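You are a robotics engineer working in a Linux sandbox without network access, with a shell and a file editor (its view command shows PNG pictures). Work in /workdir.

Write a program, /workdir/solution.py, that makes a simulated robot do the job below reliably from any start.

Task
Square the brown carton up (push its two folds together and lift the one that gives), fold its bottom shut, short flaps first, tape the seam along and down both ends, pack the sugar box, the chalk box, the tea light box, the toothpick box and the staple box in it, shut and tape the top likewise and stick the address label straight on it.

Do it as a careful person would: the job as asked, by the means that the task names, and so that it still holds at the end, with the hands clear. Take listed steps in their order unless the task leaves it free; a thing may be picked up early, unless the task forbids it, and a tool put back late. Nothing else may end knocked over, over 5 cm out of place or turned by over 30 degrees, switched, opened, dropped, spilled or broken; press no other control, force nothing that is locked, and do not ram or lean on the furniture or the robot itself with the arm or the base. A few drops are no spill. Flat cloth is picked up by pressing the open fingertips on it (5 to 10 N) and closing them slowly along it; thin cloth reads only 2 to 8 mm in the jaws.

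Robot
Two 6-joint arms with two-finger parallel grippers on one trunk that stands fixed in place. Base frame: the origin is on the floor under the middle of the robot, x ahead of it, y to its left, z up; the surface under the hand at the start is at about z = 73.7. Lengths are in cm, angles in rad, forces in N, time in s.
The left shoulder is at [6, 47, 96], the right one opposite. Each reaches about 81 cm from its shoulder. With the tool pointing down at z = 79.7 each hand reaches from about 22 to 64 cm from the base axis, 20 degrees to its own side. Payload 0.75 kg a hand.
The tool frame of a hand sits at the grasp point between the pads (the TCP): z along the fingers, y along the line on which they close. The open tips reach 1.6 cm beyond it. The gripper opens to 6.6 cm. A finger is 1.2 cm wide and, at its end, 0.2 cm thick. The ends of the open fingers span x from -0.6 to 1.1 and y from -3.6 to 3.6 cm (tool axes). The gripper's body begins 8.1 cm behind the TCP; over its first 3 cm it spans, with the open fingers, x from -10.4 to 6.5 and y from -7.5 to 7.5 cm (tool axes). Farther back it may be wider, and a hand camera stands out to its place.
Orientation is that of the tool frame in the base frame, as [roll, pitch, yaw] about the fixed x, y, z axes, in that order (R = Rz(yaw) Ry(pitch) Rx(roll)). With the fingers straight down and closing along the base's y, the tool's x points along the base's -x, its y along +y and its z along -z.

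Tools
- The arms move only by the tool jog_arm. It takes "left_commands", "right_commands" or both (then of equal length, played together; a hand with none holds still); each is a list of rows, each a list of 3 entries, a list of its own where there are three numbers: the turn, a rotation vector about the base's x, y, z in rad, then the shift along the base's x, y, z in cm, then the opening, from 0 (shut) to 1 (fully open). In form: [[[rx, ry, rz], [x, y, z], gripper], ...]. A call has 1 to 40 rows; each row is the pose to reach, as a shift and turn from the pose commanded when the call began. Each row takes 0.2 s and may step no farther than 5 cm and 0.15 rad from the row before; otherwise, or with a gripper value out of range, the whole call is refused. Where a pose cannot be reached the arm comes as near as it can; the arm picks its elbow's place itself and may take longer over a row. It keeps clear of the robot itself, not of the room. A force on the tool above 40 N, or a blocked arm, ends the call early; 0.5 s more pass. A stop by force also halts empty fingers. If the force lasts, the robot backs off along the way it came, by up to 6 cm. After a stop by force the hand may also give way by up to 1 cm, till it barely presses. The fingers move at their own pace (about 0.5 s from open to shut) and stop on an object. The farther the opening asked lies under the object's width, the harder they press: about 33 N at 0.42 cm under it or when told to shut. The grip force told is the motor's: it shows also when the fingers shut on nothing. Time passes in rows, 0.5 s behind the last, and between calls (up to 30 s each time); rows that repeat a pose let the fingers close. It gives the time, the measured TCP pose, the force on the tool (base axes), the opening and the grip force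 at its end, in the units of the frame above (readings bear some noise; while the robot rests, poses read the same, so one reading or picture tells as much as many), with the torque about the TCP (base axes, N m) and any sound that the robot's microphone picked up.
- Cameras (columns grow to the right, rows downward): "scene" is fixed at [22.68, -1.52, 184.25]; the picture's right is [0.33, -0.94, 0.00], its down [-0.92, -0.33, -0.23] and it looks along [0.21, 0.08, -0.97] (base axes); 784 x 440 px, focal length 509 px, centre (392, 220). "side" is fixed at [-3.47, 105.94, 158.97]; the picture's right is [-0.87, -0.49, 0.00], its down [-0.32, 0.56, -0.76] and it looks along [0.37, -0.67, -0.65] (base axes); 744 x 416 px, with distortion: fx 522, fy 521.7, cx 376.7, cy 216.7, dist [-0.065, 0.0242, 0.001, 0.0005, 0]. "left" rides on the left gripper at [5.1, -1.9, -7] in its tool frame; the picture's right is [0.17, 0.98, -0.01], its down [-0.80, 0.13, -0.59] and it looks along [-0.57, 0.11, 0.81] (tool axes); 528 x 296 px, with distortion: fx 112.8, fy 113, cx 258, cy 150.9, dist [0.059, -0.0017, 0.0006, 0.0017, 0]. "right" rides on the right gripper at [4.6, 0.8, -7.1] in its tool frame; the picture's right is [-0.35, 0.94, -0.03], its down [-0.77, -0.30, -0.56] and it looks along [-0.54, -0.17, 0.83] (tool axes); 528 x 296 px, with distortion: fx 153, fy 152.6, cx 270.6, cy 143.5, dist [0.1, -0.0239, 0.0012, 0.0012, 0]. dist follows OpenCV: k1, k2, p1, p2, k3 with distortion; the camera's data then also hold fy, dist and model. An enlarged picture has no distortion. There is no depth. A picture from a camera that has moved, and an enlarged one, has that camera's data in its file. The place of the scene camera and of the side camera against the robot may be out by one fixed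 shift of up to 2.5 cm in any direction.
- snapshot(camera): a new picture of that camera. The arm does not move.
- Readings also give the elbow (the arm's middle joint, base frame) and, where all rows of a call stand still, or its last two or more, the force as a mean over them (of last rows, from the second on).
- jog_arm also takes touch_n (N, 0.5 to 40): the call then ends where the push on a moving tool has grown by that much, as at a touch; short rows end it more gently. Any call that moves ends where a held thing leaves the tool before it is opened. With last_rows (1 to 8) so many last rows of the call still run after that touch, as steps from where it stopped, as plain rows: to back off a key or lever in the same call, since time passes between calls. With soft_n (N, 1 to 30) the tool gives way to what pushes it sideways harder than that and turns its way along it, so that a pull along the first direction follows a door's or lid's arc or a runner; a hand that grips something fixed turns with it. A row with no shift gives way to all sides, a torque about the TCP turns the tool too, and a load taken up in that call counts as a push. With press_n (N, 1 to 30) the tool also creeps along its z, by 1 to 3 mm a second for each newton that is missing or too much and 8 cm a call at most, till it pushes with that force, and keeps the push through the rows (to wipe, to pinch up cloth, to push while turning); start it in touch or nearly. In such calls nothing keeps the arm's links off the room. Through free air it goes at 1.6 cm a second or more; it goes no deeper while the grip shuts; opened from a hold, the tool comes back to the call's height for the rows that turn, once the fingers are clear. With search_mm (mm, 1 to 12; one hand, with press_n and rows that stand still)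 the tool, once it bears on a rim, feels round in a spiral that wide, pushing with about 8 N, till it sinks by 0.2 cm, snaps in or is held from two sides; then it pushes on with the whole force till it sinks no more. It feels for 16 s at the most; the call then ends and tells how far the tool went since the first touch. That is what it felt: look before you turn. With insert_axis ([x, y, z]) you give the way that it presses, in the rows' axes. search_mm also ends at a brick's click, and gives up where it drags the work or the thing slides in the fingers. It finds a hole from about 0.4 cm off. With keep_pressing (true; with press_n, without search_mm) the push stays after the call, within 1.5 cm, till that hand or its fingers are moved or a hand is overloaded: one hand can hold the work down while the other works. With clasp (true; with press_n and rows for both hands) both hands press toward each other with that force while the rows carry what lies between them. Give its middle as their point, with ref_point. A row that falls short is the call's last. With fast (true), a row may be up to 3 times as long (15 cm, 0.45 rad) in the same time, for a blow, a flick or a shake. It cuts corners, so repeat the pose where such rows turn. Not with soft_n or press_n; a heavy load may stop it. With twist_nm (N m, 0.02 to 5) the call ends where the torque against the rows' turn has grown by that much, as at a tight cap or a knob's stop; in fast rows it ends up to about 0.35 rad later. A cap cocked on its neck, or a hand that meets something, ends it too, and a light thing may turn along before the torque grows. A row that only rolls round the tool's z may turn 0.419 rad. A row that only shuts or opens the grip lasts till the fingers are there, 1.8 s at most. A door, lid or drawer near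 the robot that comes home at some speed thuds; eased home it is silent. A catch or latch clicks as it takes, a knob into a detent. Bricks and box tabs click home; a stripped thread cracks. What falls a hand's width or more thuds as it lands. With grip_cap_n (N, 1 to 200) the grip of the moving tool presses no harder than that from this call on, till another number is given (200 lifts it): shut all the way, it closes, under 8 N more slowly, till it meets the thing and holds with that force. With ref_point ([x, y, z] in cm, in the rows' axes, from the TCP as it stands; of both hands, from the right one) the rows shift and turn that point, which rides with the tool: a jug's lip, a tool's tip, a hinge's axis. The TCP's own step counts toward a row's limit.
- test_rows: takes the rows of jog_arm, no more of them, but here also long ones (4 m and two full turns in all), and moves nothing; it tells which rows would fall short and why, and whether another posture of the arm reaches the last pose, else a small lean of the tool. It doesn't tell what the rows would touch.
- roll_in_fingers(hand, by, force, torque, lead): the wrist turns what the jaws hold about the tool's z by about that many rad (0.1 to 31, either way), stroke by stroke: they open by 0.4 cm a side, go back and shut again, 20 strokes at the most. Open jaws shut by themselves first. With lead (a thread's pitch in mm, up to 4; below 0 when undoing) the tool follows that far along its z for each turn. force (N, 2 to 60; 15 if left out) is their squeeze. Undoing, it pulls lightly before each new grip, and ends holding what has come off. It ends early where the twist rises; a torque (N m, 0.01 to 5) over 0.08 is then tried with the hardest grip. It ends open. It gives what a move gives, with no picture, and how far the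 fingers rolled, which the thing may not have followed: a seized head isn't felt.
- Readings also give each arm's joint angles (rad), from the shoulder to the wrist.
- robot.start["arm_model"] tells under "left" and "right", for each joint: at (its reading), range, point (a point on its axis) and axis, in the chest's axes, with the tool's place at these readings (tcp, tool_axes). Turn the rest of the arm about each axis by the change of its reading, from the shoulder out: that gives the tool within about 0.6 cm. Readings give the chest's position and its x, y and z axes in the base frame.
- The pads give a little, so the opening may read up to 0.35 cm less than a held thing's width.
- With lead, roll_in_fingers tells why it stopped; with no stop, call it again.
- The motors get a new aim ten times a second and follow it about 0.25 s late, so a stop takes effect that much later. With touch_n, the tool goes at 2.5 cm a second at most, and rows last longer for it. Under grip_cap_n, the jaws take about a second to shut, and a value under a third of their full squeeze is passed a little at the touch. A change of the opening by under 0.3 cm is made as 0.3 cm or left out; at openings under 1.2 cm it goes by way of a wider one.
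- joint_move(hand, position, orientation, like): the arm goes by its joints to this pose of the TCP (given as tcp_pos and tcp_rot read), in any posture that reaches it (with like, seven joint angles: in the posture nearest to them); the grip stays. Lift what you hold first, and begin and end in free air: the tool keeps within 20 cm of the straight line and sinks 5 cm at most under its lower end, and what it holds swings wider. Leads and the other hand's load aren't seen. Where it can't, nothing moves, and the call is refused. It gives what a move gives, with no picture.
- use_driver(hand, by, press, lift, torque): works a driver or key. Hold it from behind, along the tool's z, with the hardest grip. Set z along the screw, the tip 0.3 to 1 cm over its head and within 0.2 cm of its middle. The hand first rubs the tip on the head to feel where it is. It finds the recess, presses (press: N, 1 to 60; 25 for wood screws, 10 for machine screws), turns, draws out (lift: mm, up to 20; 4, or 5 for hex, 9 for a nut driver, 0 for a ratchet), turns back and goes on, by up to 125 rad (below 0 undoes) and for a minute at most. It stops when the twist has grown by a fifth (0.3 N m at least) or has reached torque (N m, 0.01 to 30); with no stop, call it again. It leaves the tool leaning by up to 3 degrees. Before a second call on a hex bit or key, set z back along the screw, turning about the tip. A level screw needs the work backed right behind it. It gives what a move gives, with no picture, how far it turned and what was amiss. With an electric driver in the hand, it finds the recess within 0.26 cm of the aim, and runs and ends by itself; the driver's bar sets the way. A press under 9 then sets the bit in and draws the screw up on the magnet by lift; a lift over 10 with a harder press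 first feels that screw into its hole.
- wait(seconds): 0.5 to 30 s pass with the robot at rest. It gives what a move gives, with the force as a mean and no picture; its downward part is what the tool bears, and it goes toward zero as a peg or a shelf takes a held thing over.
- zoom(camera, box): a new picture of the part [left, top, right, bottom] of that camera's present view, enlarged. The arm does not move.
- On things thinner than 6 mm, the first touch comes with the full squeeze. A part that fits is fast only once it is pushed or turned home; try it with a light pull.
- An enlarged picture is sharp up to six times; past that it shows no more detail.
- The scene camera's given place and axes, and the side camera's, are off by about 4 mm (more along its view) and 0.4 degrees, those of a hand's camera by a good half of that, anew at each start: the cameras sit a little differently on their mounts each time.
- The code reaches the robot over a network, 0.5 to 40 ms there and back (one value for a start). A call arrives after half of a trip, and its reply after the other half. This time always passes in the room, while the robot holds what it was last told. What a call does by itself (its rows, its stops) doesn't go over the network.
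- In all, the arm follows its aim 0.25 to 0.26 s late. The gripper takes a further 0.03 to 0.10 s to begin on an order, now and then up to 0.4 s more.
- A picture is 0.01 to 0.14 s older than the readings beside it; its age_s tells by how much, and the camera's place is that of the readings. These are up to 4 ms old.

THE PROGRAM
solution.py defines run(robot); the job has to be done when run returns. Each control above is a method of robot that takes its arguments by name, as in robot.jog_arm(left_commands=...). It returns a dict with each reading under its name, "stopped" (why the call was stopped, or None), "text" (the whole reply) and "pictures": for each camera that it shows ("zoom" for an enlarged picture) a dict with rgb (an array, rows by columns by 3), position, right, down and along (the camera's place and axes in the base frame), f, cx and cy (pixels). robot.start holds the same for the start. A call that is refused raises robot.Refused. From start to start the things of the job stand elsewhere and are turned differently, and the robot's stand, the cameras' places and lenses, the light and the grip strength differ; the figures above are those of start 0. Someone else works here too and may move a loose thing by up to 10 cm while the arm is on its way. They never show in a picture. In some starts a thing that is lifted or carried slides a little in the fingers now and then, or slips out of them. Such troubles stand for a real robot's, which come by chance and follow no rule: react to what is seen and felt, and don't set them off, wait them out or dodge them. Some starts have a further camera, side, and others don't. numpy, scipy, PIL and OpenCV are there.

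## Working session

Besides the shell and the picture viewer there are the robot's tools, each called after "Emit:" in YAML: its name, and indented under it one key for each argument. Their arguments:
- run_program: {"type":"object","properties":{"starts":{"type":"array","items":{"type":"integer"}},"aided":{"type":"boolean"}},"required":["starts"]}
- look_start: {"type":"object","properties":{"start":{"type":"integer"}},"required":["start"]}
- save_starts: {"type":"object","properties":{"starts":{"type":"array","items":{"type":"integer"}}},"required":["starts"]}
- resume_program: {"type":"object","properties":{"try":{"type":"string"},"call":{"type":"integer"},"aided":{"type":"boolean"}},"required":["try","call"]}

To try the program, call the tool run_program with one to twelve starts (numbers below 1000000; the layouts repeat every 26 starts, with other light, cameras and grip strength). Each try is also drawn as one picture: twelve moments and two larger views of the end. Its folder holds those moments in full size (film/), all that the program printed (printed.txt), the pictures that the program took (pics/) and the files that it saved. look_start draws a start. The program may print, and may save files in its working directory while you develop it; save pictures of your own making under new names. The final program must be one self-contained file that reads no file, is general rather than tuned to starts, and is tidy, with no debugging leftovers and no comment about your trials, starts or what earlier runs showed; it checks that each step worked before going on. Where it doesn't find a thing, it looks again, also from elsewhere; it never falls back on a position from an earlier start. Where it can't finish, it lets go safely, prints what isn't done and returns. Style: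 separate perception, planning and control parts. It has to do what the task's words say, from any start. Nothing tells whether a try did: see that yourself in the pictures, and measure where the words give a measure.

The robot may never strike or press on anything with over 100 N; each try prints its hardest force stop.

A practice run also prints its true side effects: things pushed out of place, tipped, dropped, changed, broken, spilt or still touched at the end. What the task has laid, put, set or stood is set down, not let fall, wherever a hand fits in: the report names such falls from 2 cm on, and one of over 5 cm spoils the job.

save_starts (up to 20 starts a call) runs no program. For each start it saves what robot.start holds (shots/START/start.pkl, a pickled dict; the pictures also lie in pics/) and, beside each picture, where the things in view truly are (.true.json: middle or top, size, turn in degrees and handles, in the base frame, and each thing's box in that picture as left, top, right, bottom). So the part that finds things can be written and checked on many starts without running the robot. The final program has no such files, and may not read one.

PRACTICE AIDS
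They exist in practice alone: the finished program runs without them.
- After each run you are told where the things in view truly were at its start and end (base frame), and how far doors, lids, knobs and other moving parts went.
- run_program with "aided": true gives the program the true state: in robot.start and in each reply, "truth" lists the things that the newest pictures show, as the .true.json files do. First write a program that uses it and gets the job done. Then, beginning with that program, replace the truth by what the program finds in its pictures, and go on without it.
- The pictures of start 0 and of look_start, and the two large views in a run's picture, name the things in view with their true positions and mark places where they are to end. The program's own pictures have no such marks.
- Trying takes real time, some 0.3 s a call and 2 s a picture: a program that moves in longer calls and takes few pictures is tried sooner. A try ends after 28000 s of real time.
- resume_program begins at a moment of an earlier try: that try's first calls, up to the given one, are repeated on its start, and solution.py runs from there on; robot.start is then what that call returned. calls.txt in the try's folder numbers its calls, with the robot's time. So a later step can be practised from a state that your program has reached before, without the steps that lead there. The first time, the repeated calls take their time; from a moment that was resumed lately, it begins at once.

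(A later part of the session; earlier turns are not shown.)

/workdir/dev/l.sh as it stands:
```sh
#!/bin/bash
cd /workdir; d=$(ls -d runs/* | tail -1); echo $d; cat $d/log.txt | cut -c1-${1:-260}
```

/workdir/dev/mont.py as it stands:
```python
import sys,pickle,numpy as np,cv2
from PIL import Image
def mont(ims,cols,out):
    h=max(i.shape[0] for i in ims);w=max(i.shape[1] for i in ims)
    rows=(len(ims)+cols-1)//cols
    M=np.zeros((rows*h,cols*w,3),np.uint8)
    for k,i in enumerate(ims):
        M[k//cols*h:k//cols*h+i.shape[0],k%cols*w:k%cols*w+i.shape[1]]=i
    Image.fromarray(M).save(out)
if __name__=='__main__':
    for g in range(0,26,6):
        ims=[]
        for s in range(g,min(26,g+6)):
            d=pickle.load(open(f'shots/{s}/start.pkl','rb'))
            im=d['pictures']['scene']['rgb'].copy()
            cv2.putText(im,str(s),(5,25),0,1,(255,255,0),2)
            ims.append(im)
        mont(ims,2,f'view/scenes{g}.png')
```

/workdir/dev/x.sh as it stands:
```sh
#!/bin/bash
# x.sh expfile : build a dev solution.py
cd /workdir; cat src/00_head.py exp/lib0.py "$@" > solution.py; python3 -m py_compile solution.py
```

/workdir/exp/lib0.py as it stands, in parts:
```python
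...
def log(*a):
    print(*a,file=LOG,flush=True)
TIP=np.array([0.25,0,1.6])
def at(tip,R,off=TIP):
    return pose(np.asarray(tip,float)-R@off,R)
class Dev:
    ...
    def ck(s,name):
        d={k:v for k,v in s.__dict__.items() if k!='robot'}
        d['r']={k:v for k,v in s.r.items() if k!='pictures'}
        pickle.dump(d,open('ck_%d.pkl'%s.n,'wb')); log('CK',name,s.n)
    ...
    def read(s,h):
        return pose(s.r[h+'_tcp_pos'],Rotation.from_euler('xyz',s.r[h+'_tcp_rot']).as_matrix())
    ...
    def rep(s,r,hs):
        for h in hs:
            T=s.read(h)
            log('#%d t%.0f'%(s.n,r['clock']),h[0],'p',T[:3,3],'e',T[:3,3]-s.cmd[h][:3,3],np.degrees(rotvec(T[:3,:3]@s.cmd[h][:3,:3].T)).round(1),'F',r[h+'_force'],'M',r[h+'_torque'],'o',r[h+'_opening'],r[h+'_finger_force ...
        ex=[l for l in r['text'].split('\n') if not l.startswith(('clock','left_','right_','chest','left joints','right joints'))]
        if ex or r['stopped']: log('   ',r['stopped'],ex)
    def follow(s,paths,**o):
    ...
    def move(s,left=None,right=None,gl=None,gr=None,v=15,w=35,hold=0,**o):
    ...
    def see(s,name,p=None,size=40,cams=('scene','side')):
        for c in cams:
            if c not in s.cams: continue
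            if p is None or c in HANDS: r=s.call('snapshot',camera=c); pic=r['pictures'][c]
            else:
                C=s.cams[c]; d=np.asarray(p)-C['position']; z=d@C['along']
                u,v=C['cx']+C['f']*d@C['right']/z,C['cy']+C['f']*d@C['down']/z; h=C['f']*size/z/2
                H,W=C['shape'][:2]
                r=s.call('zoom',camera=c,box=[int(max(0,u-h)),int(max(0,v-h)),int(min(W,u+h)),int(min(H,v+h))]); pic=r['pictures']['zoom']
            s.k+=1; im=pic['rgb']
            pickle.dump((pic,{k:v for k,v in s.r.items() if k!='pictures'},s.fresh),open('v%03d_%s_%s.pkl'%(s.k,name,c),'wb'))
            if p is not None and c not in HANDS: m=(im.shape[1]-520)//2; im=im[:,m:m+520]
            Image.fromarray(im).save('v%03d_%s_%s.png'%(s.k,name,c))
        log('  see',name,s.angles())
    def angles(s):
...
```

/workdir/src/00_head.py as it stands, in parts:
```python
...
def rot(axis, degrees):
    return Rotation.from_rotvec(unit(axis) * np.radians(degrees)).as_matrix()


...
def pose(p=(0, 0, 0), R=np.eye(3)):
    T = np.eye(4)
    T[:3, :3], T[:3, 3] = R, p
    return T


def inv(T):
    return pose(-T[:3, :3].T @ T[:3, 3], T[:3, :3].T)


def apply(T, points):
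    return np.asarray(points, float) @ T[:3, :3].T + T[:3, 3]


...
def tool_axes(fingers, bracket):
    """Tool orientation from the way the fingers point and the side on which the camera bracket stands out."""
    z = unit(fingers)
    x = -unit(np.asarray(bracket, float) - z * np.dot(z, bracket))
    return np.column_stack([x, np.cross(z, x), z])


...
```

```bash
cd /workdir && dev/l.sh | grep -v -e ' see ' -e CK; dev/v.py c=4 s=0.7 g=0.6 'v*'
```

```text
runs/008_start8
#44 t53 r p [21.22 -6.28 99.25] e [-0.37  0.21 -2.04] [-2.5  1.1  0.1] F [0.6, 7.9, -4.7] M [-0.03, 0.15, -0.04] o 2.18 20.4
#45 t57 r p [21.45 -6.54 93.67] e [-0.14 -0.05 -0.12] [-0.1 -0.3 -0.5] F [-0.4, 0.3, 2.6] M [-0.09, -0.41, -0.09] o 2.21 19.9
  gun in hand [ 1.94  0.29 -0.55] e [-0.2  -0.01  0.98] n [0.03 1.   0.01] roller [34.82 -9.01 75.25]
#47 t60 r p [24.21 -6.75 93.11] e [-0.38 -0.26 -0.48] [-0.7 -0.2 -0.5] F [-1.3, -4.2, 0.7] M [-0.08, -0.4, -0.11] o 2.26 19.9
  gun in hand [ 1.95  0.44 -0.6 ] e [-0.19 -0.05  0.98] n [0.01 1.   0.05] roller [38.24 -9.53 75.32]
#49 t62 r p [27.33 -6.71 93.11] e [-0.26 -0.22 -0.48] [-0.7 -0.  -0.6] F [-3.0, -5.6, 0.6] M [-0.08, -0.39, -0.13] o 2.26 20.4
  gun in hand [ 1.92  0.45 -0.59] e [-0.19 -0.06  0.98] n [0.01 1.   0.07] roller [41.51 -9.58 75.44]
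#51 t66 r p [29.31 -6.6  97.8 ] e [-0.28 -0.11 -2.49] [-2.9  1.2  0.3] F [0.2, 1.5, -6.6] M [0.18, -0.02, 0.09] o 2.18 19.7
  gun in hand [ 1.87  0.25 -0.44] e [-0.23  0.03  0.97] n [ 0.02  1.   -0.03] roller [41.56 -8.91 78.51]
#53 t68 r p [ 33.05  -6.75 100.65] e [-1.45 -0.26 -1.74] [ -1.2 -17.6  -0.4] F [-5.7, -8.8, -6.9] M [0.13, -0.34, -0.03] o 2.18 19.9
    None ['right hand out of reach, approached as far as the arm can: row 9 (row 9: joint 5 at its end (1 is at the shoulder); short by 0.4 cm and 0.052 rad)']
#54 t72 r p [33.5  -7.1  97.08] e [-1.   -0.61  2.19] [  2.1 -17.9  -0.1] F [2.1, 2.5, 5.1] M [0.04, 0.1, 0.02] o 2.26 20.6
    stopped in row 15 (right hand): the force on the tool passed its limit at 42 N (the readings are from after the stop); the commanded pose is now the measured one ['stops so far: 1, the hardest at 42 N', 'stopped in row 15 (right hand): the force on the too
  gun in hand [ 1.64 -0.16 -1.11] e [-0.21  0.12  0.97] n [ 0.05  0.99 -0.11] roller [28.66 -7.8  75.23]
#56 t73 r p [35.46 -7.01 96.45] e [-2.04 -0.52  1.76] [  1.7 -10.   -0.5] F [-4.9, -6.9, 3.6] M [-0.04, 0.01, 0.04] o 2.18 20.2
    None ['right hand out of reach, approached as far as the arm can: row 5 (row 5: joint 5 at its end (1 is at the shoulder); short by 0.8 cm and 0.035 rad)', 'stops so far: 1, the hardest at 42 N']
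  gun in hand [ 1.74 -0.1  -1.19] e [-0.21  0.07  0.97] n [ 0.05  1.   -0.06] roller [28.67 -7.84 75.22]
#58 t74 r p [35.58 -6.97 96.4 ] e [-4.92 -0.48  1.71] [ 1.8 -9.6 -0.1] F [-5.2, -5.8, 4.5] M [-0.09, 0.34, -0.03] o 2.18 19.8
    None ['right hand out of reach, approached as far as the arm can: row 2 (row 2: joint 5 at its end (1 is at the shoulder); short by 0.8 cm and 0.0 rad)', 'stops so far: 1, the hardest at 42 N']
  gun in hand [ 1.78 -0.17 -1.17] e [-0.22  0.08  0.97] n [ 0.04  1.   -0.07] roller [28.56 -7.81 75.23]
#60 t75 r p [35.58 -6.99 96.4 ] e [-6.92 -0.5  -4.99] [ 1.7 -9.6 -0.1] F [-5.1, -5.4, -1.2] M [0.18, -0.02, -0.05] o 2.18 19.2
    None ['right hand out of reach, approached as far as the arm can: row 2 (row 2: joint 5 at its end (1 is at the shoulder); short by 0.8 cm and 0.0 rad)', 'stops so far: 1, the hardest at 42 N']
  gun in hand [ 1.77 -0.17 -1.17] e [-0.22  0.08  0.97] n [ 0.04  1.   -0.07] roller [28.56 -7.81 75.23]
/workdir/runs/008_start8 8
```

View /workdir/view/a.png

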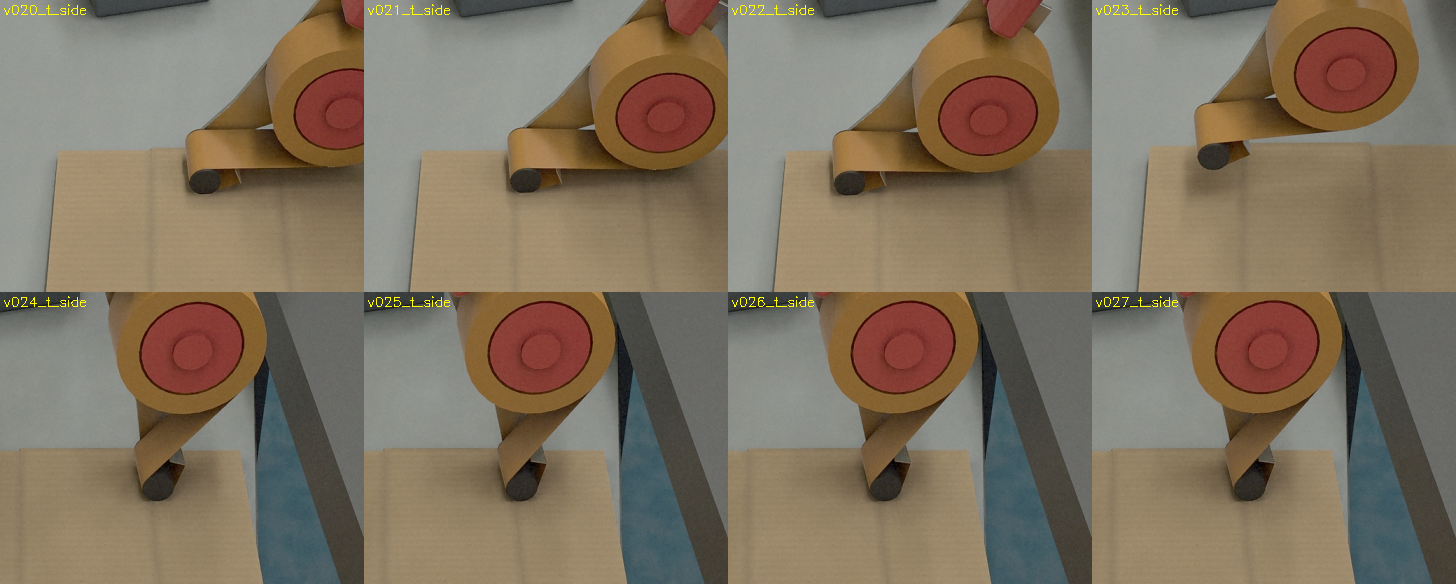

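```bash
cd /workdir
cat >> exp/lib0.py <<'E'
def flat_frame(d):
    i=d.truth['brown carton inside'];a=np.radians(i['yaw']);u=np.array([np.cos(a),np.sin(a),0]);v=np.cross(Z,u)
    c=np.array(i['top'])+4.45*v+7.5*u; c[2]=d.t0['sugar box']['foot_top_z'][0]
    return pose(c,np.column_stack([v,-u,Z]))
def settle(d,tol=0.15,n=3,**tg):
    for _ in range(n):
        e={h:T[:3,3]-d.read(h)[:3,3] for h,T in tg.items()}
        if max(np.linalg.norm(v) for v in e.values())<tol: break
        d.move(**{h:pose(0.8*e[h])@d.cmd[h] for h in tg})
def carton(d):
    log('   ',{k:(v.get('centre',v.get('top')),v.get('yaw'),v.get('tilt')) for k,v in d.fresh.items() if k in('brown carton','brown carton inside')})
E
cat > exp/e5.py <<'E'
def run(robot):
    d=Dev(robot)
    F=flat_frame(d); d.v['F']=F
    RL=rot(X,-30)@tool_axes(-Z,X); RR=rot(X,30)@tool_axes(-Z,X)
    L=lambda y,z,R=RL:F@at([0,y,z],R)
    Rr=lambda y,z,R=RR:F@at([0,y,z],R)
    d.move(L(19.5,8),Rr(-19.5,8),0,0)
    d.move(L(19.5,0.6),Rr(-19.5,0.6),v=8)
    settle(d,left=L(19.5,0.3),right=Rr(-19.5,0.3))
    d.see('down',apply(F,[0,-18,2]),14,('side',))
    d.see('down',apply(F,[0,18,2]),14,('scene',))
    d.ck('down')
    cl=d.cmd['left']@inv(L(19.5,0.3)); cr=d.cmd['right']@inv(Rr(-19.5,0.3))
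    d.move(cl@L(17,0.3),cr@Rr(-17,0.3),v=3)
    d.see('push',apply(F,[0,-18,2]),14,('side',)); carton(d)
    d.ck('pushed')
    for th in (8,16,30,45,60,75,90):
        r=14.0; a=np.radians(th)
        d.move(right=Rr(-3-r*np.cos(a)+0.3,0.3+r*np.sin(a),rot(X,th*0.4)@RR),v=4)
        d.see('th%d'%th,apply(F,[0,0,5]),45,('scene',)); carton(d)
        d.ck('th')
E
dev/x.sh exp/e5.py
```

```text
(no output)
```

Emit:
run_program:
  starts: [8]
  aided: true

```text
start 8: the program ran to its end; ended at 19 s after 22 calls; force stops 0; side effects: branch carton right is still touched; branch carton left is still touched; picture: runs/009_start8/film.png
truly, at the start (base frame, cm): brown carton middle [35.6, 12.9, 73.4], turned -95.0 degrees; sugar box middle [36.2, 35.0, 75.0], turned 71.0 degrees; brown carton inside top [31.1, 13.2, 81.0], turned -95.0 degrees; chalk box middle [64.1, 14.6, 74.3], turned -6.0 degrees; tea light box middle [54.4, 24.1, 74.9], turned -22.0 degrees; toothpick box middle [67.4, 27.3, 74.9], turned 80.0 degrees; staple box middle [48.9, 48.4, 74.5], turned 83.0 degrees; address label middle [35.0, -40.8, 80.7], turned -79.0 degrees; brown carton back bottom flap middle [25.5, -1.4, 74.3], turned to 0.0 degrees (shut 90.0, open 0.0); brown carton back wall middle [34.4, -2.1, 74.3], turned to 178.0 degrees (shut 90.0, open 0.0); brown carton front bottom flap middle [26.7, 13.6, 73.4], turned to 0.0 degrees (shut 90.0, open 0.0); brown carton back top flap middle [43.3, -2.8, 74.3], turned to 0.0 degrees (shut 90.0, open 0.0); brown carton left bottom flap middle [27.3, 16.5, 74.0], turned to 0.0 degrees (shut 90.0, open 0.0); brown carton left wall middle [35.8, 15.9, 74.0], turned to 2.0 degrees (shut 90.0, open 0.0);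 brown carton front top flap middle [44.4, 12.2, 73.4], turned to 0.0 degrees (shut 90.0, open 0.0); brown carton left top flap middle [44.3, 15.2, 74.0], turned to 0.0 degrees (shut 90.0, open 0.0)
truly, at the end (base frame, cm): brown carton middle [36.2, 14.7, 79.6], turned -93.0 degrees; sugar box middle [36.3, 35.1, 75.0], turned 71.0 degrees; brown carton inside top [31.9, 19.4, 85.7], turned -93.0 degrees; chalk box middle [64.1, 14.6, 74.3], turned -6.0 degrees; tea light box middle [54.7, 24.5, 74.9], turned -29.0 degrees; toothpick box middle [67.4, 27.3, 74.9], turned 80.0 degrees; staple box middle [48.9, 48.4, 74.5], turned 83.0 degrees; address label middle [35.0, -40.8, 80.7], turned -79.0 degrees; brown carton right wall middle [35.5, 0.3, 90.5], turned to 2.0 degrees (shut 90.0, open 0.0); brown carton back wall middle [35.6, 3.1, 89.2], turned to 178.0 degrees (shut 90.0, open 0.0); brown carton left wall middle [36.3, 17.5, 78.3], turned to 2.0 degrees (shut 90.0, open 0.0); brown carton right top flap middle [44.0, -0.1, 90.5], turned to -0.0 degrees (shut 90.0, open 0.0); brown carton back top flap middle [44.5, 2.7, 89.2], turned to 0.0 degrees (shut 90.0, open 0.0); brown carton right bottom flap middle [27.0, 0.7, 90.5], turned to -0.0 degrees (shut 90.0, open 0.0); brown carton back bottom flap middle [26.8, 3.6, 89.2], turned to 0.0 degrees (shut 90.0, open 0.0); brown carton left top flap middle [44.8, 17.1, 78.3], turned to 0.0 degrees (shut 90.0, open 0.0)
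truly, parts that move: brown carton back bottom flap turns from 90 (shut) to 0 (open) degrees: 0 at the start, 0 to 0 on the way, 0 at the end; brown carton back wall turns from 90 (shut) to 0 (open) degrees: 178 at the start, 178 to 178 on the way, 178 at the end; brown carton front bottom flap turns from 90 (shut) to 0 (open) degrees: 0 at the start, 0 to 0 on the way, 0 at the end; brown carton back top flap turns from 90 (shut) to 0 (open) degrees: 0 at the start, 0 to 0 on the way, 0 at the end; brown carton left bottom flap turns from 90 (shut) to 0 (open) degrees: 0 at the start, 0 to 0 on the way, 0 at the end; brown carton left wall turns from 90 (shut) to 0 (open) degrees: 2 at the start, 2 to 2 on the way, 2 at the end; brown carton front top flap turns from 90 (shut) to 0 (open) degrees: 0 at the start, 0 to 0 on the way, -0 at the end; brown carton left top flap turns from 90 (shut) to 0 (open) degrees: 0 at the start, 0 to 0 on the way, 0 at the end
```

```bash
cd /workdir && dev/l.sh | grep -v -e CK; dev/v.py c=4 s=0.7 g=0.6 'v*'
```

```text
runs/009_start8
#1 t2 l p [36.46 25.83 83.02] e [-0.44  0.29  0.43] [-0.1 -0.4 -0.2] F [1.4, -0.1, 3.1] M [0.02, 0.09, -0.12] o 0.0 14.7
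#1 t2 r p [ 33.35 -15.    83.49] e [-0.01 -0.1   0.9 ] [ 0.7 -0.3  0. ] F [0.2, -0.2, 2.3] M [0.0, 0.11, 0.09] o 0.0 14.6
#2 t4 l p [36.51 25.75 75.43] e [-0.39  0.21  0.24] [-0.2 -0.1  0.1] F [-1.7, 0.2, 2.6] M [-0.01, 0.07, -0.09] o 0.0 14.7
#2 t4 r p [ 33.22 -15.    76.19] e [-0.14 -0.1   1.  ] [ 1.1 -0.4 -0.3] F [1.1, 0.3, 2.8] M [0.02, 0.12, 0.12] o 0.0 14.6
#3 t5 l p [36.71 25.49 74.93] e [-0.5   0.12  0.18] [-0.2  0.2  0.3] F [-3.2, 0.9, 4.4] M [-0.01, 0.15, 0.06] o 0.0 14.1
#3 t5 r p [ 33.04 -15.17  74.85] e [-0.43 -0.34  0.71] [ 0.6  0.1 -0.2] F [-2.3, -1.6, 2.8] M [0.02, 0.1, 0.1] o 0.0 14.4
#4 t5 l p [36.83 25.41 74.87] e [-0.53 -0.01  0.16] [-0.2  0.2  0.2] F [-2.8, 0.7, 4.5] M [0.1, -0.01, 0.11] o 0.0 14.1
#4 t5 r p [ 33.33 -14.98  74.92] e [-0.4  -0.37  0.75] [ 0.6  0.1 -0.5] F [-2.4, -2.2, 1.8] M [0.07, 0.07, 0.03] o 0.0 14.5
  see down {'left wall': 2.0, 'left top': 0.0, 'back wall': 178.0, 'left bottom': 0.0, 'front top': 0.0, 'back top': 0.0, 'front bottom': 0.0}
  see down {'left wall': 2.0, 'left top': 0.0, 'back wall': 178.0, 'left bottom': 0.0, 'front top': 0.0, 'back top': 0.0, 'front bottom': 0.0}
#7 t7 l p [37.   23.68 74.87] e [-0.14  0.75  0.16] [0.  0.1 0.6] F [-4.4, 5.4, 6.4] M [-0.03, 0.16, -0.11] o 0.0 14.3
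#7 t7 r p [ 33.8  -13.04  74.8 ] e [-0.14 -0.92  0.63] [ 0.3  0.3 -1.3] F [-3.9, -8.4, 6.3] M [-0.41, 0.07, -0.1] o 0.0 14.4
  see push {'left wall': 2.0, 'back wall': 178.0, 'left top': 0.0, 'left bottom': 0.0, 'back top': 0.0, 'front top': 0.0, 'front bottom': 0.0, 'back bottom': 0.0}
    {'brown carton': ([35.7, 12.8, 73.4], -95.0, 0), 'brown carton inside': ([31.3, 13.2, 81.1], -95.0, None)}
#9 t9 r p [ 33.56 -13.06  76.31] e [-0.05 -1.01 -0.48] [-0.6  0.7 -0.6] F [2.8, -2.2, -4.8] M [-0.15, -0.11, -0.08] o 0.0 14.8
  see th8 {'left wall': 2.0, 'left top': 0.0, 'back wall': 178.0, 'left bottom': 0.0, 'front top': 0.0, 'back top': 0.0, 'front bottom': 0.0, 'back bottom': 0.0}
    {'brown carton': ([35.7, 12.8, 73.9], -95.0, 3), 'brown carton inside': ([31.3, 13.6, 81.5], -95.0, None)}
#11 t10 r p [ 33.9  -12.92  78.12] e [ 0.26 -1.2  -0.53] [-0.9  0.4 -0.8] F [2.8, -3.7, -3.5] M [-0.16, -0.13, 0.02] o 0.0 14.6
  see th16 {'left wall': 2.0, 'left top': 0.0, 'back wall': 178.0, 'left bottom': 0.0, 'front top': 0.0, 'back top': 0.0, 'front bottom': 0.0, 'back bottom': 0.0}
    {'brown carton': ([35.8, 12.9, 74.4], -94.0, 6), 'brown carton inside': ([31.5, 14.0, 82.0], -94.0, None)}
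#13 t12 r p [ 34.61 -12.39  80.91] e [ 0.87 -1.87 -0.78] [-1.1  0.2 -2.2] F [2.4, -8.7, -1.1] M [-0.25, -0.04, 0.09] o 0.0 14.6
  see th30 {'left wall': 2.0, 'left top': 0.0, 'back wall': 178.0, 'left bottom': 0.0, 'front top': 0.0, 'back top': 0.0, 'front bottom': 0.0, 'back bottom': 0.0}
    {'brown carton': ([36.2, 13.2, 75.3], -93.0, 10), 'brown carton inside': ([31.8, 14.9, 82.8], -93.0, None)}
#15 t14 r p [ 35.63 -11.4   83.5 ] e [ 1.7  -2.98 -0.97] [-1.9  0.8 -4.1] F [-1.8, -20.1, 1.9] M [-0.23, -0.03, 0.1] o 0.0 14.5
  see th45 {'left wall': 2.0, 'left top': 0.0, 'back wall': 178.0, 'left bottom': 0.0, 'front top': 0.0, 'back top': 0.0, 'front bottom': 0.0, 'back bottom': 0.0}
    {'brown carton': ([36.7, 13.8, 76.1], -92.0, 15), 'brown carton inside': ([32.3, 16.0, 83.5], -92.0, None)}
#17 t15 r p [36.18 -7.83 86.6 ] e [ 2.01 -2.2   0.04] [-0.4  0.  -3.9] F [-0.7, -3.1, 1.3] M [-0.1, -0.03, 0.0] o 0.0 14.4
  see th60 {'left wall': 2.0, 'back wall': 178.0, 'right bottom': -0.0, 'left top': 0.0, 'left bottom': 0.0, 'back top': 0.0, 'back bottom': 0.0, 'front top': -0.0}
    {'brown carton': ([37.0, 14.9, 77.8], -92.0, 25), 'brown carton inside': ([32.7, 18.3, 84.8], -92.0, None)}
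#19 t17 r p [34.4  -2.96 88.21] e [-0.06 -0.6   0.39] [ 0.1 -0.  -0.9] F [-2.3, -2.9, 2.3] M [-0.09, -0.09, -0.02] o 0.0 14.8
  see th75 {'right wall': 2.0, 'back wall': 178.0, 'left wall': 2.0, 'right top': -0.0, 'right bottom': -0.0, 'back top': 0.0, 'left top': 0.0, 'back bottom': 0.0}
    {'brown carton': ([35.6, 13.9, 79.2], -94.0, 34), 'brown carton inside': ([31.5, 18.4, 85.5], -94.0, None)}
#21 t19 r p [35.41  0.16 88.73] e [ 0.64 -1.01  0.58] [ 0.2  0.3 -1.9] F [-3.5, -8.8, 4.7] M [-0.03, 0.03, 0.12] o 0.0 14.5
  see th90 {'right wall': 2.0, 'back wall': 178.0, 'left wall': 2.0, 'right top': -0.0, 'back top': 0.0, 'right bottom': -0.0, 'back bottom': 0.0, 'left top': 0.0}
    {'brown carton': ([36.2, 14.7, 79.6], -93.0, 36), 'brown carton inside': ([31.9, 19.4, 85.7], -93.0, None)}
/workdir/runs/009_start8 10
```

View /workdir/view/a.png

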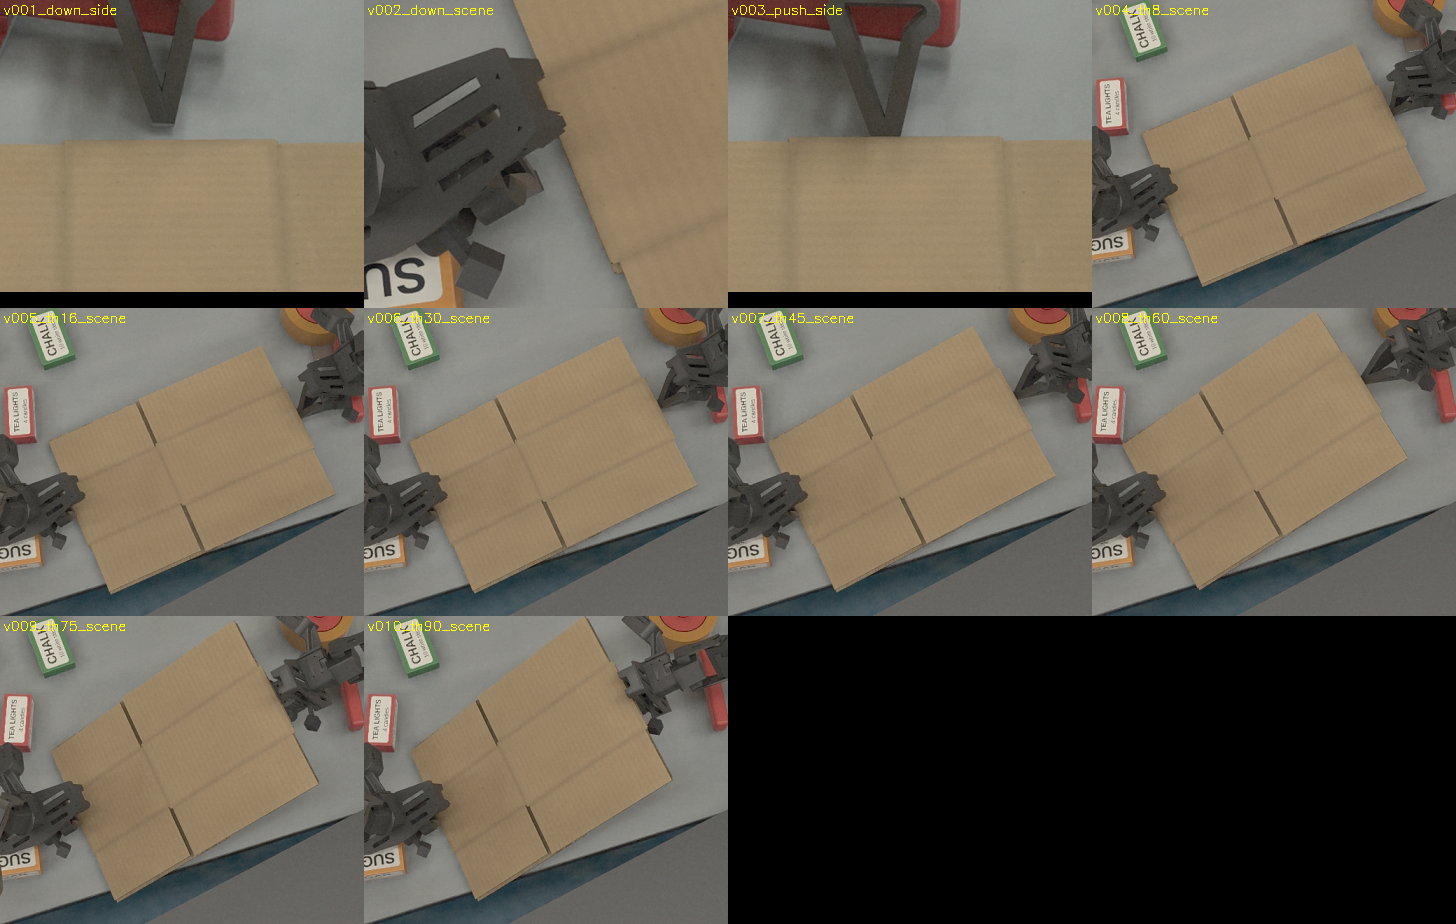

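```bash
cd /workdir && sed -i "s/        log('  see',name,s.angles())/        log('  see',name,' '.join('%s=%s'%(''.join(w[0] for w in k.split()),v) for k,v in sorted(s.angles().items()) if v and k!='back wall'))/" exp/lib0.py && cat > exp/e6.py <<'E'
def run(robot):
    d=Dev(robot,'/workdir/runs/009_start8/ck_6.pkl')
    F=d.v['F']
    RL=rot(X,-30)@tool_axes(-Z,X); RR=rot(X,30)@tool_axes(-Z,X)
    for wl,wr in [(0.0,1.5),(0.6,1.7)]:
        L=lambda y,z,R=RL:F@at([0,y,z],R,TIP-[0,wl/2,0])
        Rr=lambda y,z,R=RR:F@at([0,y,z],R,TIP+[0,wr/2,0])
        zl=wl/2-0.3; zr=wr/2-1.0
        d.move(L(19.5,1),Rr(-19.5,1),wl/6.6,wr/6.6,hold=3)
        d.move(L(19.5,zl),Rr(-19.5,zr),v=4)
        d.move(L(17.5,zl),Rr(-17.5,zr),v=3)
        d.see('push',None,14,('left','right'))
        for o in (1.5,2.5,3.5):
            d.move(L(18-o,zl),Rr(-18+o,zr),v=3)
            d.see('push',apply(F,[0,-18,2]),14,('side',)); carton(d)
        for z in (2,4):
            d.move(right=Rr(-18+o,zr+z),v=3)
            d.see('lift',apply(F,[0,-18,2]),14,('side',)); carton(d)
        d.ck('l')
        if d.truth['brown carton left wall']['now']>4: return
        d.move(L(17.5,zl),Rr(-17.5,zr),v=3)
E
dev/x.sh exp/e6.py
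```

```text
(no output)
```

Emit:
resume_program:
  try: "009_start8"
  call: 6
  aided: true

```text
start 8: the program ran to its end; ended at 34 s after 32 calls; force stops 7, the hardest at 51 N; side effects: branch carton is still touched; branch carton back top is still touched; picture: runs/010_start8/film.png
truly, at the start (base frame, cm): brown carton middle [35.6, 12.9, 73.4], turned -95.0 degrees; sugar box middle [36.2, 35.0, 75.0], turned 71.0 degrees; brown carton inside top [31.1, 13.2, 81.0], turned -95.0 degrees; chalk box middle [64.1, 14.6, 74.3], turned -6.0 degrees; tea light box middle [54.4, 24.1, 74.9], turned -22.0 degrees; toothpick box middle [67.4, 27.3, 74.9], turned 80.0 degrees; staple box middle [48.9, 48.4, 74.5], turned 83.0 degrees; address label middle [35.0, -40.8, 80.7], turned -79.0 degrees; brown carton back bottom flap middle [25.5, -1.4, 74.3], turned to 0.0 degrees (shut 90.0, open 0.0); brown carton back wall middle [34.4, -2.1, 74.3], turned to 178.0 degrees (shut 90.0, open 0.0); brown carton front bottom flap middle [26.7, 13.6, 73.4], turned to 0.0 degrees (shut 90.0, open 0.0); brown carton back top flap middle [43.3, -2.8, 74.3], turned to 0.0 degrees (shut 90.0, open 0.0); brown carton left bottom flap middle [27.3, 16.5, 74.0], turned to 0.0 degrees (shut 90.0, open 0.0); brown carton left wall middle [35.8, 15.9, 74.0], turned to 2.0 degrees (shut 90.0, open 0.0); brown carton front top flap middle [44.4, 12.2, 73.4], turned to 0.0 degrees (shut 90.0, open 0.0); brown carton left top flap middle [44.3, 15.2, 74.0], turned to 0.0 degrees (shut 90.0, open 0.0)
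truly, at the end (base frame, cm): brown carton middle [33.8, 12.8, 73.6], turned -104.0 degrees; sugar box middle [36.3, 35.6, 75.0], turned 71.0 degrees; brown carton inside top [29.5, 13.7, 81.2], turned -104.0 degrees; chalk box middle [64.1, 14.6, 74.3], turned -6.0 degrees; tea light box middle [54.4, 24.1, 74.9], turned -22.0 degrees; toothpick box middle [67.4, 27.3, 74.9], turned 80.0 degrees; staple box middle [48.9, 48.4, 74.5], turned 83.0 degrees; address label middle [35.0, -40.8, 80.7], turned -79.0 degrees; brown carton right top flap middle [37.7, -6.7, 73.5], turned to 0.2 degrees (shut 90.0, open 0.0); brown carton left wall middle [34.6, 15.7, 74.3], turned to 2.0 degrees (shut 90.0, open 0.0); brown carton right wall middle [29.5, -4.7, 73.5], turned to 2.0 degrees (shut 90.0, open 0.0); brown carton back top flap middle [38.8, -3.9, 74.2], turned to 0.2 degrees (shut 90.0, open 0.0); brown carton left top flap middle [42.8, 13.7, 74.3], turned to 0.0 degrees (shut 90.0, open 0.0); brown carton back wall middle [30.2, -1.8, 74.2], turned to 178.0 degrees (shut 90.0, open 0.0); brown carton left bottom flap middle [26.3, 17.8, 74.3], turned to -0.0 degrees (shut 90.0, open 0.0); brown carton front top flap middle [42.4, 10.7, 73.6], turned to 0.4 degrees (shut 90.0, open 0.0)
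truly, parts that move: brown carton back bottom flap turns from 90 (shut) to 0 (open) degrees: 0 at the start, 0 to 0 on the way, 0 at the end; brown carton back wall turns from 90 (shut) to 0 (open) degrees: 178 at the start, 178 to 178 on the way, 178 at the end; brown carton front bottom flap turns from 90 (shut) to 0 (open) degrees: 0 at the start, 0 to 0.4 on the way, 0.4 at the end; brown carton back top flap turns from 90 (shut) to 0 (open) degrees: 0 at the start, 0 to 0.2 on the way, 0.2 at the end; brown carton left bottom flap turns from 90 (shut) to 0 (open) degrees: 0 at the start, 0 to 0 on the way, -0 at the end; brown carton left wall turns from 90 (shut) to 0 (open) degrees: 2 at the start, 2 to 2 on the way, 2 at the end; brown carton front top flap turns from 90 (shut) to 0 (open) degrees: 0 at the start, 0 to 0.4 on the way, 0.4 at the end; brown carton left top flap turns from 90 (shut) to 0 (open) degrees: 0 at the start, 0 to 0 on the way, 0 at the end
```

```bash
cd /workdir && dev/l.sh ; dev/v.py c=4 s=0.7 g=0.6 'v*'
```

```text
runs/010_start8
#7 t7 l p [36.56 25.66 75.11] e [-0.34  0.12 -0.48] [0.2 0.5 0.1] F [2.6, -2.0, -3.9] M [0.07, -0.1, 0.08] o 0.0 13.9
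#7 t7 r p [ 32.9  -15.63  75.3 ] e [-0.4  -0.08  0.09] [ 0.   0.3 -0.4] F [1.2, 2.9, -3.0] M [-0.05, -0.05, -0.11] o 1.48 0.0
#8 t8 l p [36.63 25.34 74.76] e [-0.27 -0.2   0.47] [-0.4 -0.1  0.2] F [-1.8, 0.0, 5.4] M [0.19, 0.03, -0.01] o 0.0 14.2
#8 t8 r p [ 32.97 -15.4   74.91] e [-0.33  0.15  0.95] [ 0.8 -0.2 -0.1] F [-0.9, -0.4, 2.6] M [0.04, 0.1, 0.08] o 1.48 0.1
#9 t9 l p [36.76 25.06 74.64] e [0.04 1.51 0.35] [-0.3  0.3  1.6] F [-12.6, 17.6, 23.8] M [0.05, 0.44, -0.2] o 0.0 14.1
#9 t9 r p [ 33.52 -14.66  74.9 ] e [ 0.04 -1.1   0.94] [ 0.7  0.2 -1.5] F [-8.5, -14.8, 18.4] M [-0.18, 0.34, 0.09] o 1.56 0.7
  see push lw=2.0 rw=2.0
#12 t10 l p [36.97 24.66 74.64] e [0.33 2.11 0.35] [-0.2  0.3  2.2] F [1.7, -0.5, -0.6] M [0.03, -0.02, -0.01] o 0.0 14.7
#12 t10 r p [ 33.78 -13.8   74.88] e [ 0.22 -1.24  0.92] [ 0.9  0.  -1.9] F [-0.5, -0.3, 6.4] M [-0.49, 0.06, -0.02] o 1.51 0.1
    stopped in row 2 (right hand): the force on the tool passed its limit at 40 N (the readings are from after the stop); the commanded pose is now the measured one ['stops so far: 1, the hardest at 40 N', 'stopped in row 2 (right hand): the force on the tool 
  see push lw=2.0 rw=2.0
    {'brown carton': ([35.6, 13.0, 73.4], -94.0, 0), 'brown carton inside': ([31.1, 13.3, 81.0], -94.0, None)}
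#14 t12 l p [37.46 23.97 74.63] e [0.91 2.41 0.34] [ 0.2 -0.   2.7] F [1.2, 0.1, 4.8] M [0.03, 0.05, -0.07] o 0.0 14.6
#14 t12 r p [ 34.08 -13.49  74.85] e [ 0.43 -1.92  0.89] [ 0.2  0.4 -1.5] F [-1.7, -3.2, 7.4] M [-0.11, 0.03, 0.09] o 1.33 0.0
    stopped in row 6 (right hand): the force on the tool passed its limit at 51 N (the readings are from after the stop); the commanded pose is now the measured one ['stops so far: 2, the hardest at 51 N', 'stopped in row 6 (right hand): the force on the tool 
  see push lw=2.0 rw=2.0
    {'brown carton': ([36.0, 13.1, 73.4], -95.0, 0), 'brown carton inside': ([31.6, 13.5, 81.1], -95.0, None)}
#16 t14 l p [37.56 24.08 74.63] e [1.1  3.52 0.34] [0.4 0.3 3.5] F [0.8, 1.4, 3.6] M [-0.02, 0.07, -0.08] o 0.0 14.2
#16 t14 r p [ 34.1  -13.45  74.87] e [ 0.36 -2.88  0.91] [ 0.1  0.7 -1.9] F [-2.7, -3.1, 7.4] M [-0.19, -0.08, -0.04] o 1.4 0.0
    stopped in row 4 (right hand): the force on the tool passed its limit at 48 N (the readings are from after the stop); the commanded pose is now the measured one ['stops so far: 3, the hardest at 51 N', 'stopped in row 4 (right hand): the force on the tool 
  see push lw=2.0 rw=2.0
    {'brown carton': ([36.1, 13.2, 73.4], -95.0, 0), 'brown carton inside': ([31.6, 13.6, 81.1], -95.0, None)}
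#18 t16 r p [ 34.94 -12.58  75.46] e [ 1.2  -2.01 -0.5 ] [-1.2  0.1 -2.2] F [-3.3, -14.9, 2.3] M [-0.12, -0.09, 0.01] o 1.25 0.0
    None ['stops so far: 3, the hardest at 51 N']
  see lift lw=2.0 rw=2.0
    {'brown carton': ([36.7, 14.0, 73.6], -95.0, 1), 'brown carton inside': ([32.2, 14.4, 81.2], -95.0, None)}
#20 t17 r p [ 34.39 -12.46  76.16] e [ 0.65 -1.89 -1.8 ] [-2.1  1.2 -1.7] F [-1.0, -8.9, -4.4] M [-0.09, -0.17, -0.05] o 1.27 0.1
    None ['stops so far: 3, the hardest at 51 N']
  see lift lw=2.0 rw=2.0
    {'brown carton': ([36.6, 14.1, 73.8], -96.0, 2), 'brown carton inside': ([32.2, 14.7, 81.5], -96.0, None)}
CK l 21
#22 t20 l p [37.75 24.44 74.65] e [1.03 0.89 0.36] [-0.1 -0.9  1.7] F [2.3, 3.6, 4.9] M [0.14, -0.11, 0.01] o 0.0 14.7
#22 t20 r p [ 33.75 -13.    74.86] e [0.27 0.56 0.9 ] [ 0.8 -0.4 -0.2] F [-2.7, -2.9, 13.3] M [-0.75, 0.03, -0.11] o 1.38 0.1
    None ['stops so far: 3, the hardest at 51 N']
#23 t21 l p [36.73 25.64 75.01] e [-0.19 -0.16 -0.43] [0.  0.4 0.3] F [4.0, -1.7, -4.9] M [0.07, -0.17, 0.13] o 0.6 0.1
#23 t21 r p [ 33.26 -15.1   74.9 ] e [-0.04  0.54 -0.26] [0.2 0.2 0.1] F [2.9, 3.5, -1.3] M [-0.04, -0.07, -0.06] o 1.59 0.0
    None ['stops so far: 3, the hardest at 51 N']
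#24 t22 l p [36.89 25.47 74.88] e [-0.03 -0.33  0.44] [-0.4 -0.2  0.4] F [-0.8, -0.3, 4.1] M [0.08, 0.07, -0.04] o 0.55 0.0
#24 t22 r p [ 33.25 -15.08  74.9 ] e [-0.05  0.56  0.89] [ 1.1 -0.3  0.4] F [-6.7, -6.3, 17.5] M [-0.24, 0.19, 0.06] o 1.64 0.1
    None ['stops so far: 3, the hardest at 51 N']
#25 t23 l p [36.96 25.3  74.82] e [0.21 1.49 0.38] [-0.5  0.   1.3] F [-1.0, 1.3, 6.3] M [0.01, 0.02, -0.01] o 0.57 0.1
#25 t23 r p [ 33.4  -14.9   74.96] e [-0.07 -1.26  0.95] [ 0.9  0.5 -0.8] F [0.7, 0.1, 0.2] M [-0.01, -0.02, -0.02] o 1.69 0.1
    stopped in row 4 (right hand): the force on the tool passed its limit at 45 N (the readings are from after the stop); the commanded pose is now the measured one ['stops so far: 4, the hardest at 51 N', 'stopped in row 4 (right hand): the force on the tool 
  see push ft=0.4 lw=2.0 rw=2.0
#28 t25 l p [37.14 24.96 74.83] e [0.48 2.15 0.39] [0.  0.3 2. ] F [2.1, -1.1, -0.6] M [0.07, -0.09, 0.06] o 0.57 0.0
#28 t25 r p [ 33.77 -14.34  74.96] e [ 0.21 -1.69  0.95] [ 0.9  0.5 -1.5] F [0.6, 0.1, 0.2] M [0.01, 0.09, 0.1] o 1.69 0.0
    stopped in row 5 (right hand): the force on the tool passed its limit at 42 N (the readings are from after the stop); the commanded pose is now the measured one ['stops so far: 5, the hardest at 51 N', 'stopped in row 5 (right hand): the force on the tool 
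  see push ft=0.4 lw=2.0 rw=2.0
    {'brown carton': ([34.6, 14.0, 73.6], -101.0, 1), 'brown carton inside': ([30.2, 14.7, 81.3], -101.0, None)}
#30 t27 l p [36.83 23.66 74.77] e [0.26 1.84 0.33] [-0.1  0.6  1.6] F [-1.3, 3.2, 7.6] M [0.12, 0.03, -0.03] o 0.39 0.0
#30 t27 r p [ 34.41 -12.72  74.94] e [ 0.77 -1.07  0.93] [ 0.5  0.6 -2.5] F [-1.4, -1.9, 6.7] M [-0.65, -0.02, -0.14] o 1.79 2.2
    stopped in row 6 (right hand): the force on the tool passed its limit at 42 N (the readings are from after the stop); the commanded pose is now the measured one ['stops so far: 6, the hardest at 51 N', 'stopped in row 6 (right hand): the force on the tool 
  see push bt=0.1 ft=0.4 lw=2.0 rw=2.0
    {'brown carton': ([34.0, 12.8, 73.5], -102.0, 1), 'brown carton inside': ([29.7, 13.6, 81.2], -102.0, None)}
#32 t29 l p [36.86 23.72 74.73] e [0.38 2.9  0.29] [0.6 0.9 1.9] F [-2.5, 2.8, 6.5] M [0.11, -0.01, -0.02] o 0.23 0.1
#32 t29 r p [ 34.75 -12.49  74.96] e [ 1.02 -1.83  0.95] [ 0.5  0.6 -3. ] F [-1.5, -3.3, 7.8] M [-0.59, -0.02, -0.07] o 1.87 4.2
    stopped in row 5 (right hand): the force on the tool passed its limit at 45 N (the readings are from after the stop); the commanded pose is now the measured one ['stops so far: 7, the hardest at 51 N', 'stopped in row 5 (right hand): the force on the tool 
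  see push bt=0.2 ft=0.4 lw=2.0 rw=2.0
    {'brown carton': ([34.1, 12.9, 73.5], -102.0, 1), 'brown carton inside': ([29.8, 13.7, 81.2], -102.0, None)}
#34 t30 r p [ 34.68 -12.54  74.99] e [ 0.95 -1.88 -1.02] [-1.2  0.9 -2.8] F [0.2, -8.2, -2.4] M [0.02, -0.05, -0.16] o 1.87 3.7
    None ['stops so far: 7, the hardest at 51 N']
  see lift bt=0.2 ft=0.4 lw=2.0 rw=2.0
    {'brown carton': ([34.1, 12.8, 73.5], -102.0, 1), 'brown carton inside': ([29.7, 13.7, 81.2], -102.0, None)}
#36 t32 r p [ 34.49 -12.44  76.53] e [ 0.76 -1.78 -1.48] [-1.6  1.1 -2.1] F [0.3, -7.7, -4.4] M [-0.12, -0.13, -0.14] o 1.87 3.9
    None ['stops so far: 7, the hardest at 51 N']
  see lift bt=0.2 ft=0.4 lw=2.0 rw=2.0
    {'brown carton': ([34.1, 12.9, 73.9], -103.0, 2), 'brown carton inside': ([29.8, 14.1, 81.6], -103.0, None)}
CK l 37
#38 t34 l p [36.91 23.69 74.81] e [ 0.16 -0.12  0.37] [-0.4  0.3  1.4] F [-3.0, 2.9, 9.8] M [0.17, 0.26, 0.11] o 0.57 0.1
#38 t34 r p [ 33.45 -12.93  74.93] e [-0.02  0.71  0.92] [ 1.3 -0.7  0.6] F [-1.4, -0.6, 10.3] M [-0.02, 0.15, 0.05] o 1.64 0.0
    None ['stops so far: 7, the hardest at 51 N']
/workdir/runs/010_start8 14
```

View /workdir/view/a.png

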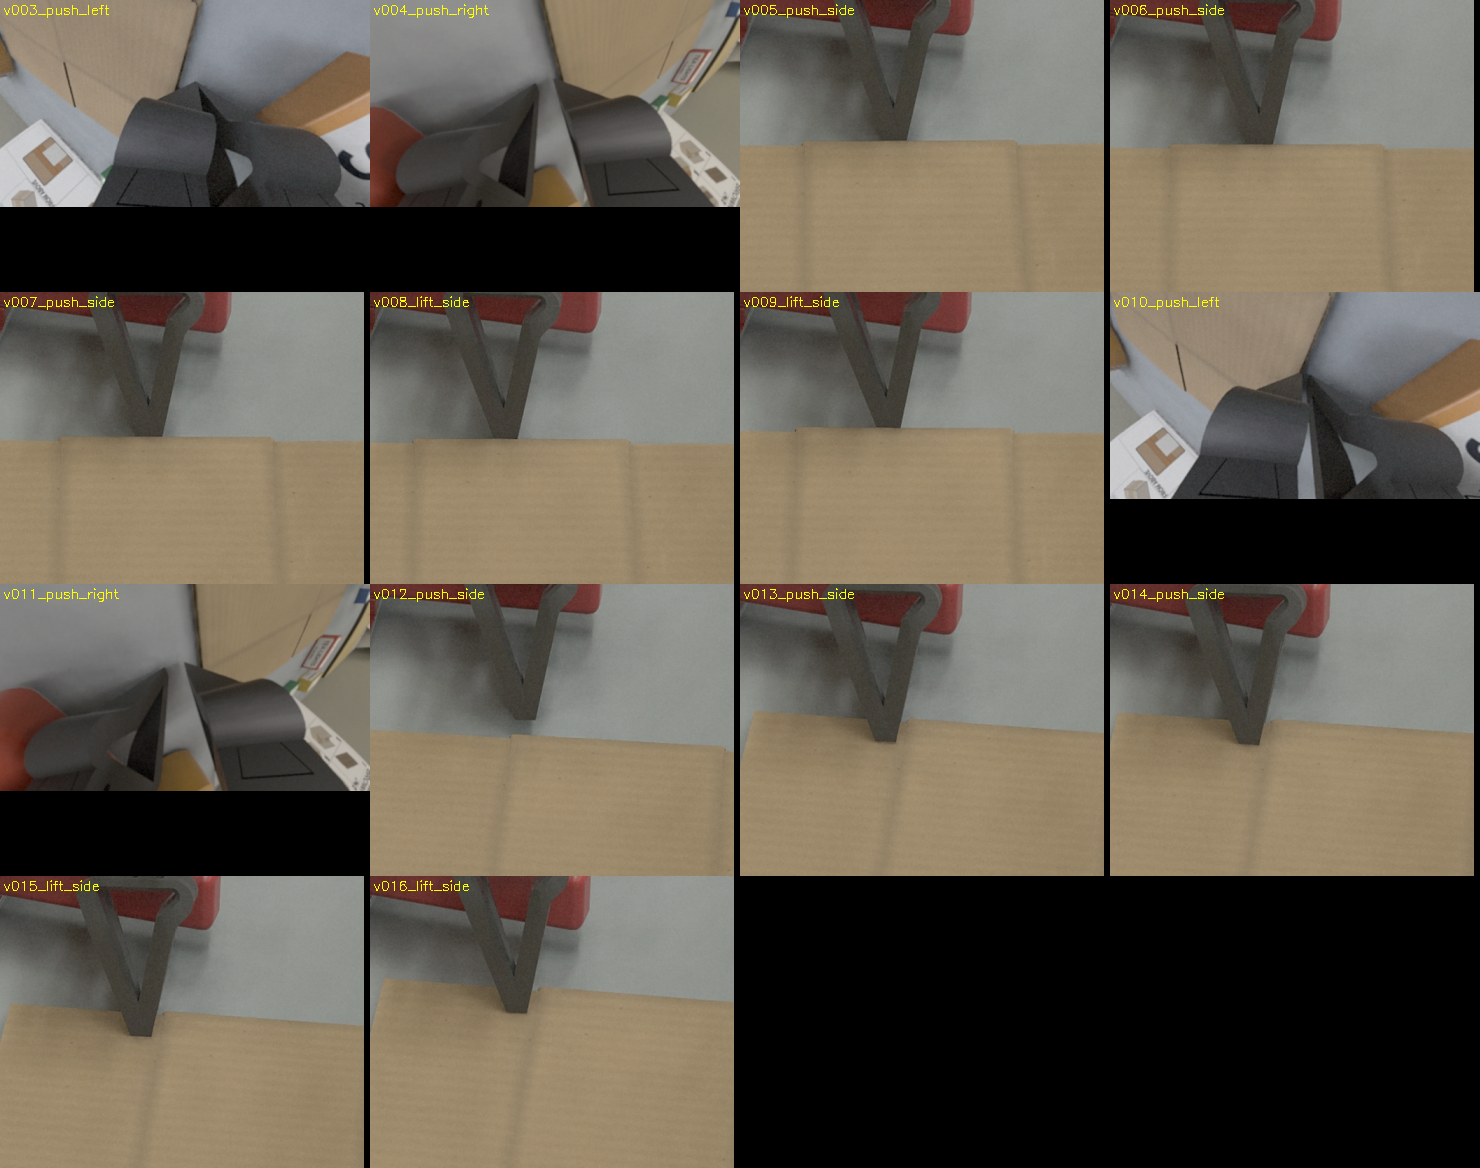

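```bash
cd /workdir
python3 - <<'E'
s=open('/workdir/exp/lib0.py').read()
s=s.replace("'left joints','right joints'))]","'left joints','right joints','stops so far','stopped in'))]").replace("log('   ',r['stopped'],ex)","log('   ',(r['stopped'] or '')[:110],ex)")
open('/workdir/exp/lib0.py','w').write(s)
E
cat > exp/e7.py <<'E'
def run(robot):
    d=Dev(robot,'/workdir/runs/009_start8/ck_6.pkl')
    F=d.v['F']
    RL=rot(X,-30)@tool_axes(-Z,X); RR=rot(X,30)@tool_axes(-Z,X)
    L=lambda y,z,R=RL:F@at([0,y,z],R)
    Rr=lambda y,z,R=RR:F@at([0,y,z],R)
    settle(d,tol=0.08,n=5,left=L(18.5,0.35),right=Rr(-18.5,0.65))
    settle(d,tol=0.08,n=2,left=L(17.8,0.35),right=Rr(-17.8,0.65))
    d.see('near',apply(F,[0,-18,2]),14,('side',))
    d.ck('near')
    for f,z in ((8,0),(15,2.0),(22,0),(30,0)):
        d.move(d.cmd['left'],pose(Z*z)@d.cmd['right'],hold=8,v=3,press_n=f,clasp=True)
        d.see('push',apply(F,[0,-18,2]),14,('side',)); carton(d)
        d.ck('p')
        if d.truth['brown carton left wall']['now']>4: return
E
dev/x.sh exp/e7.py
```

```text
(no output)
```

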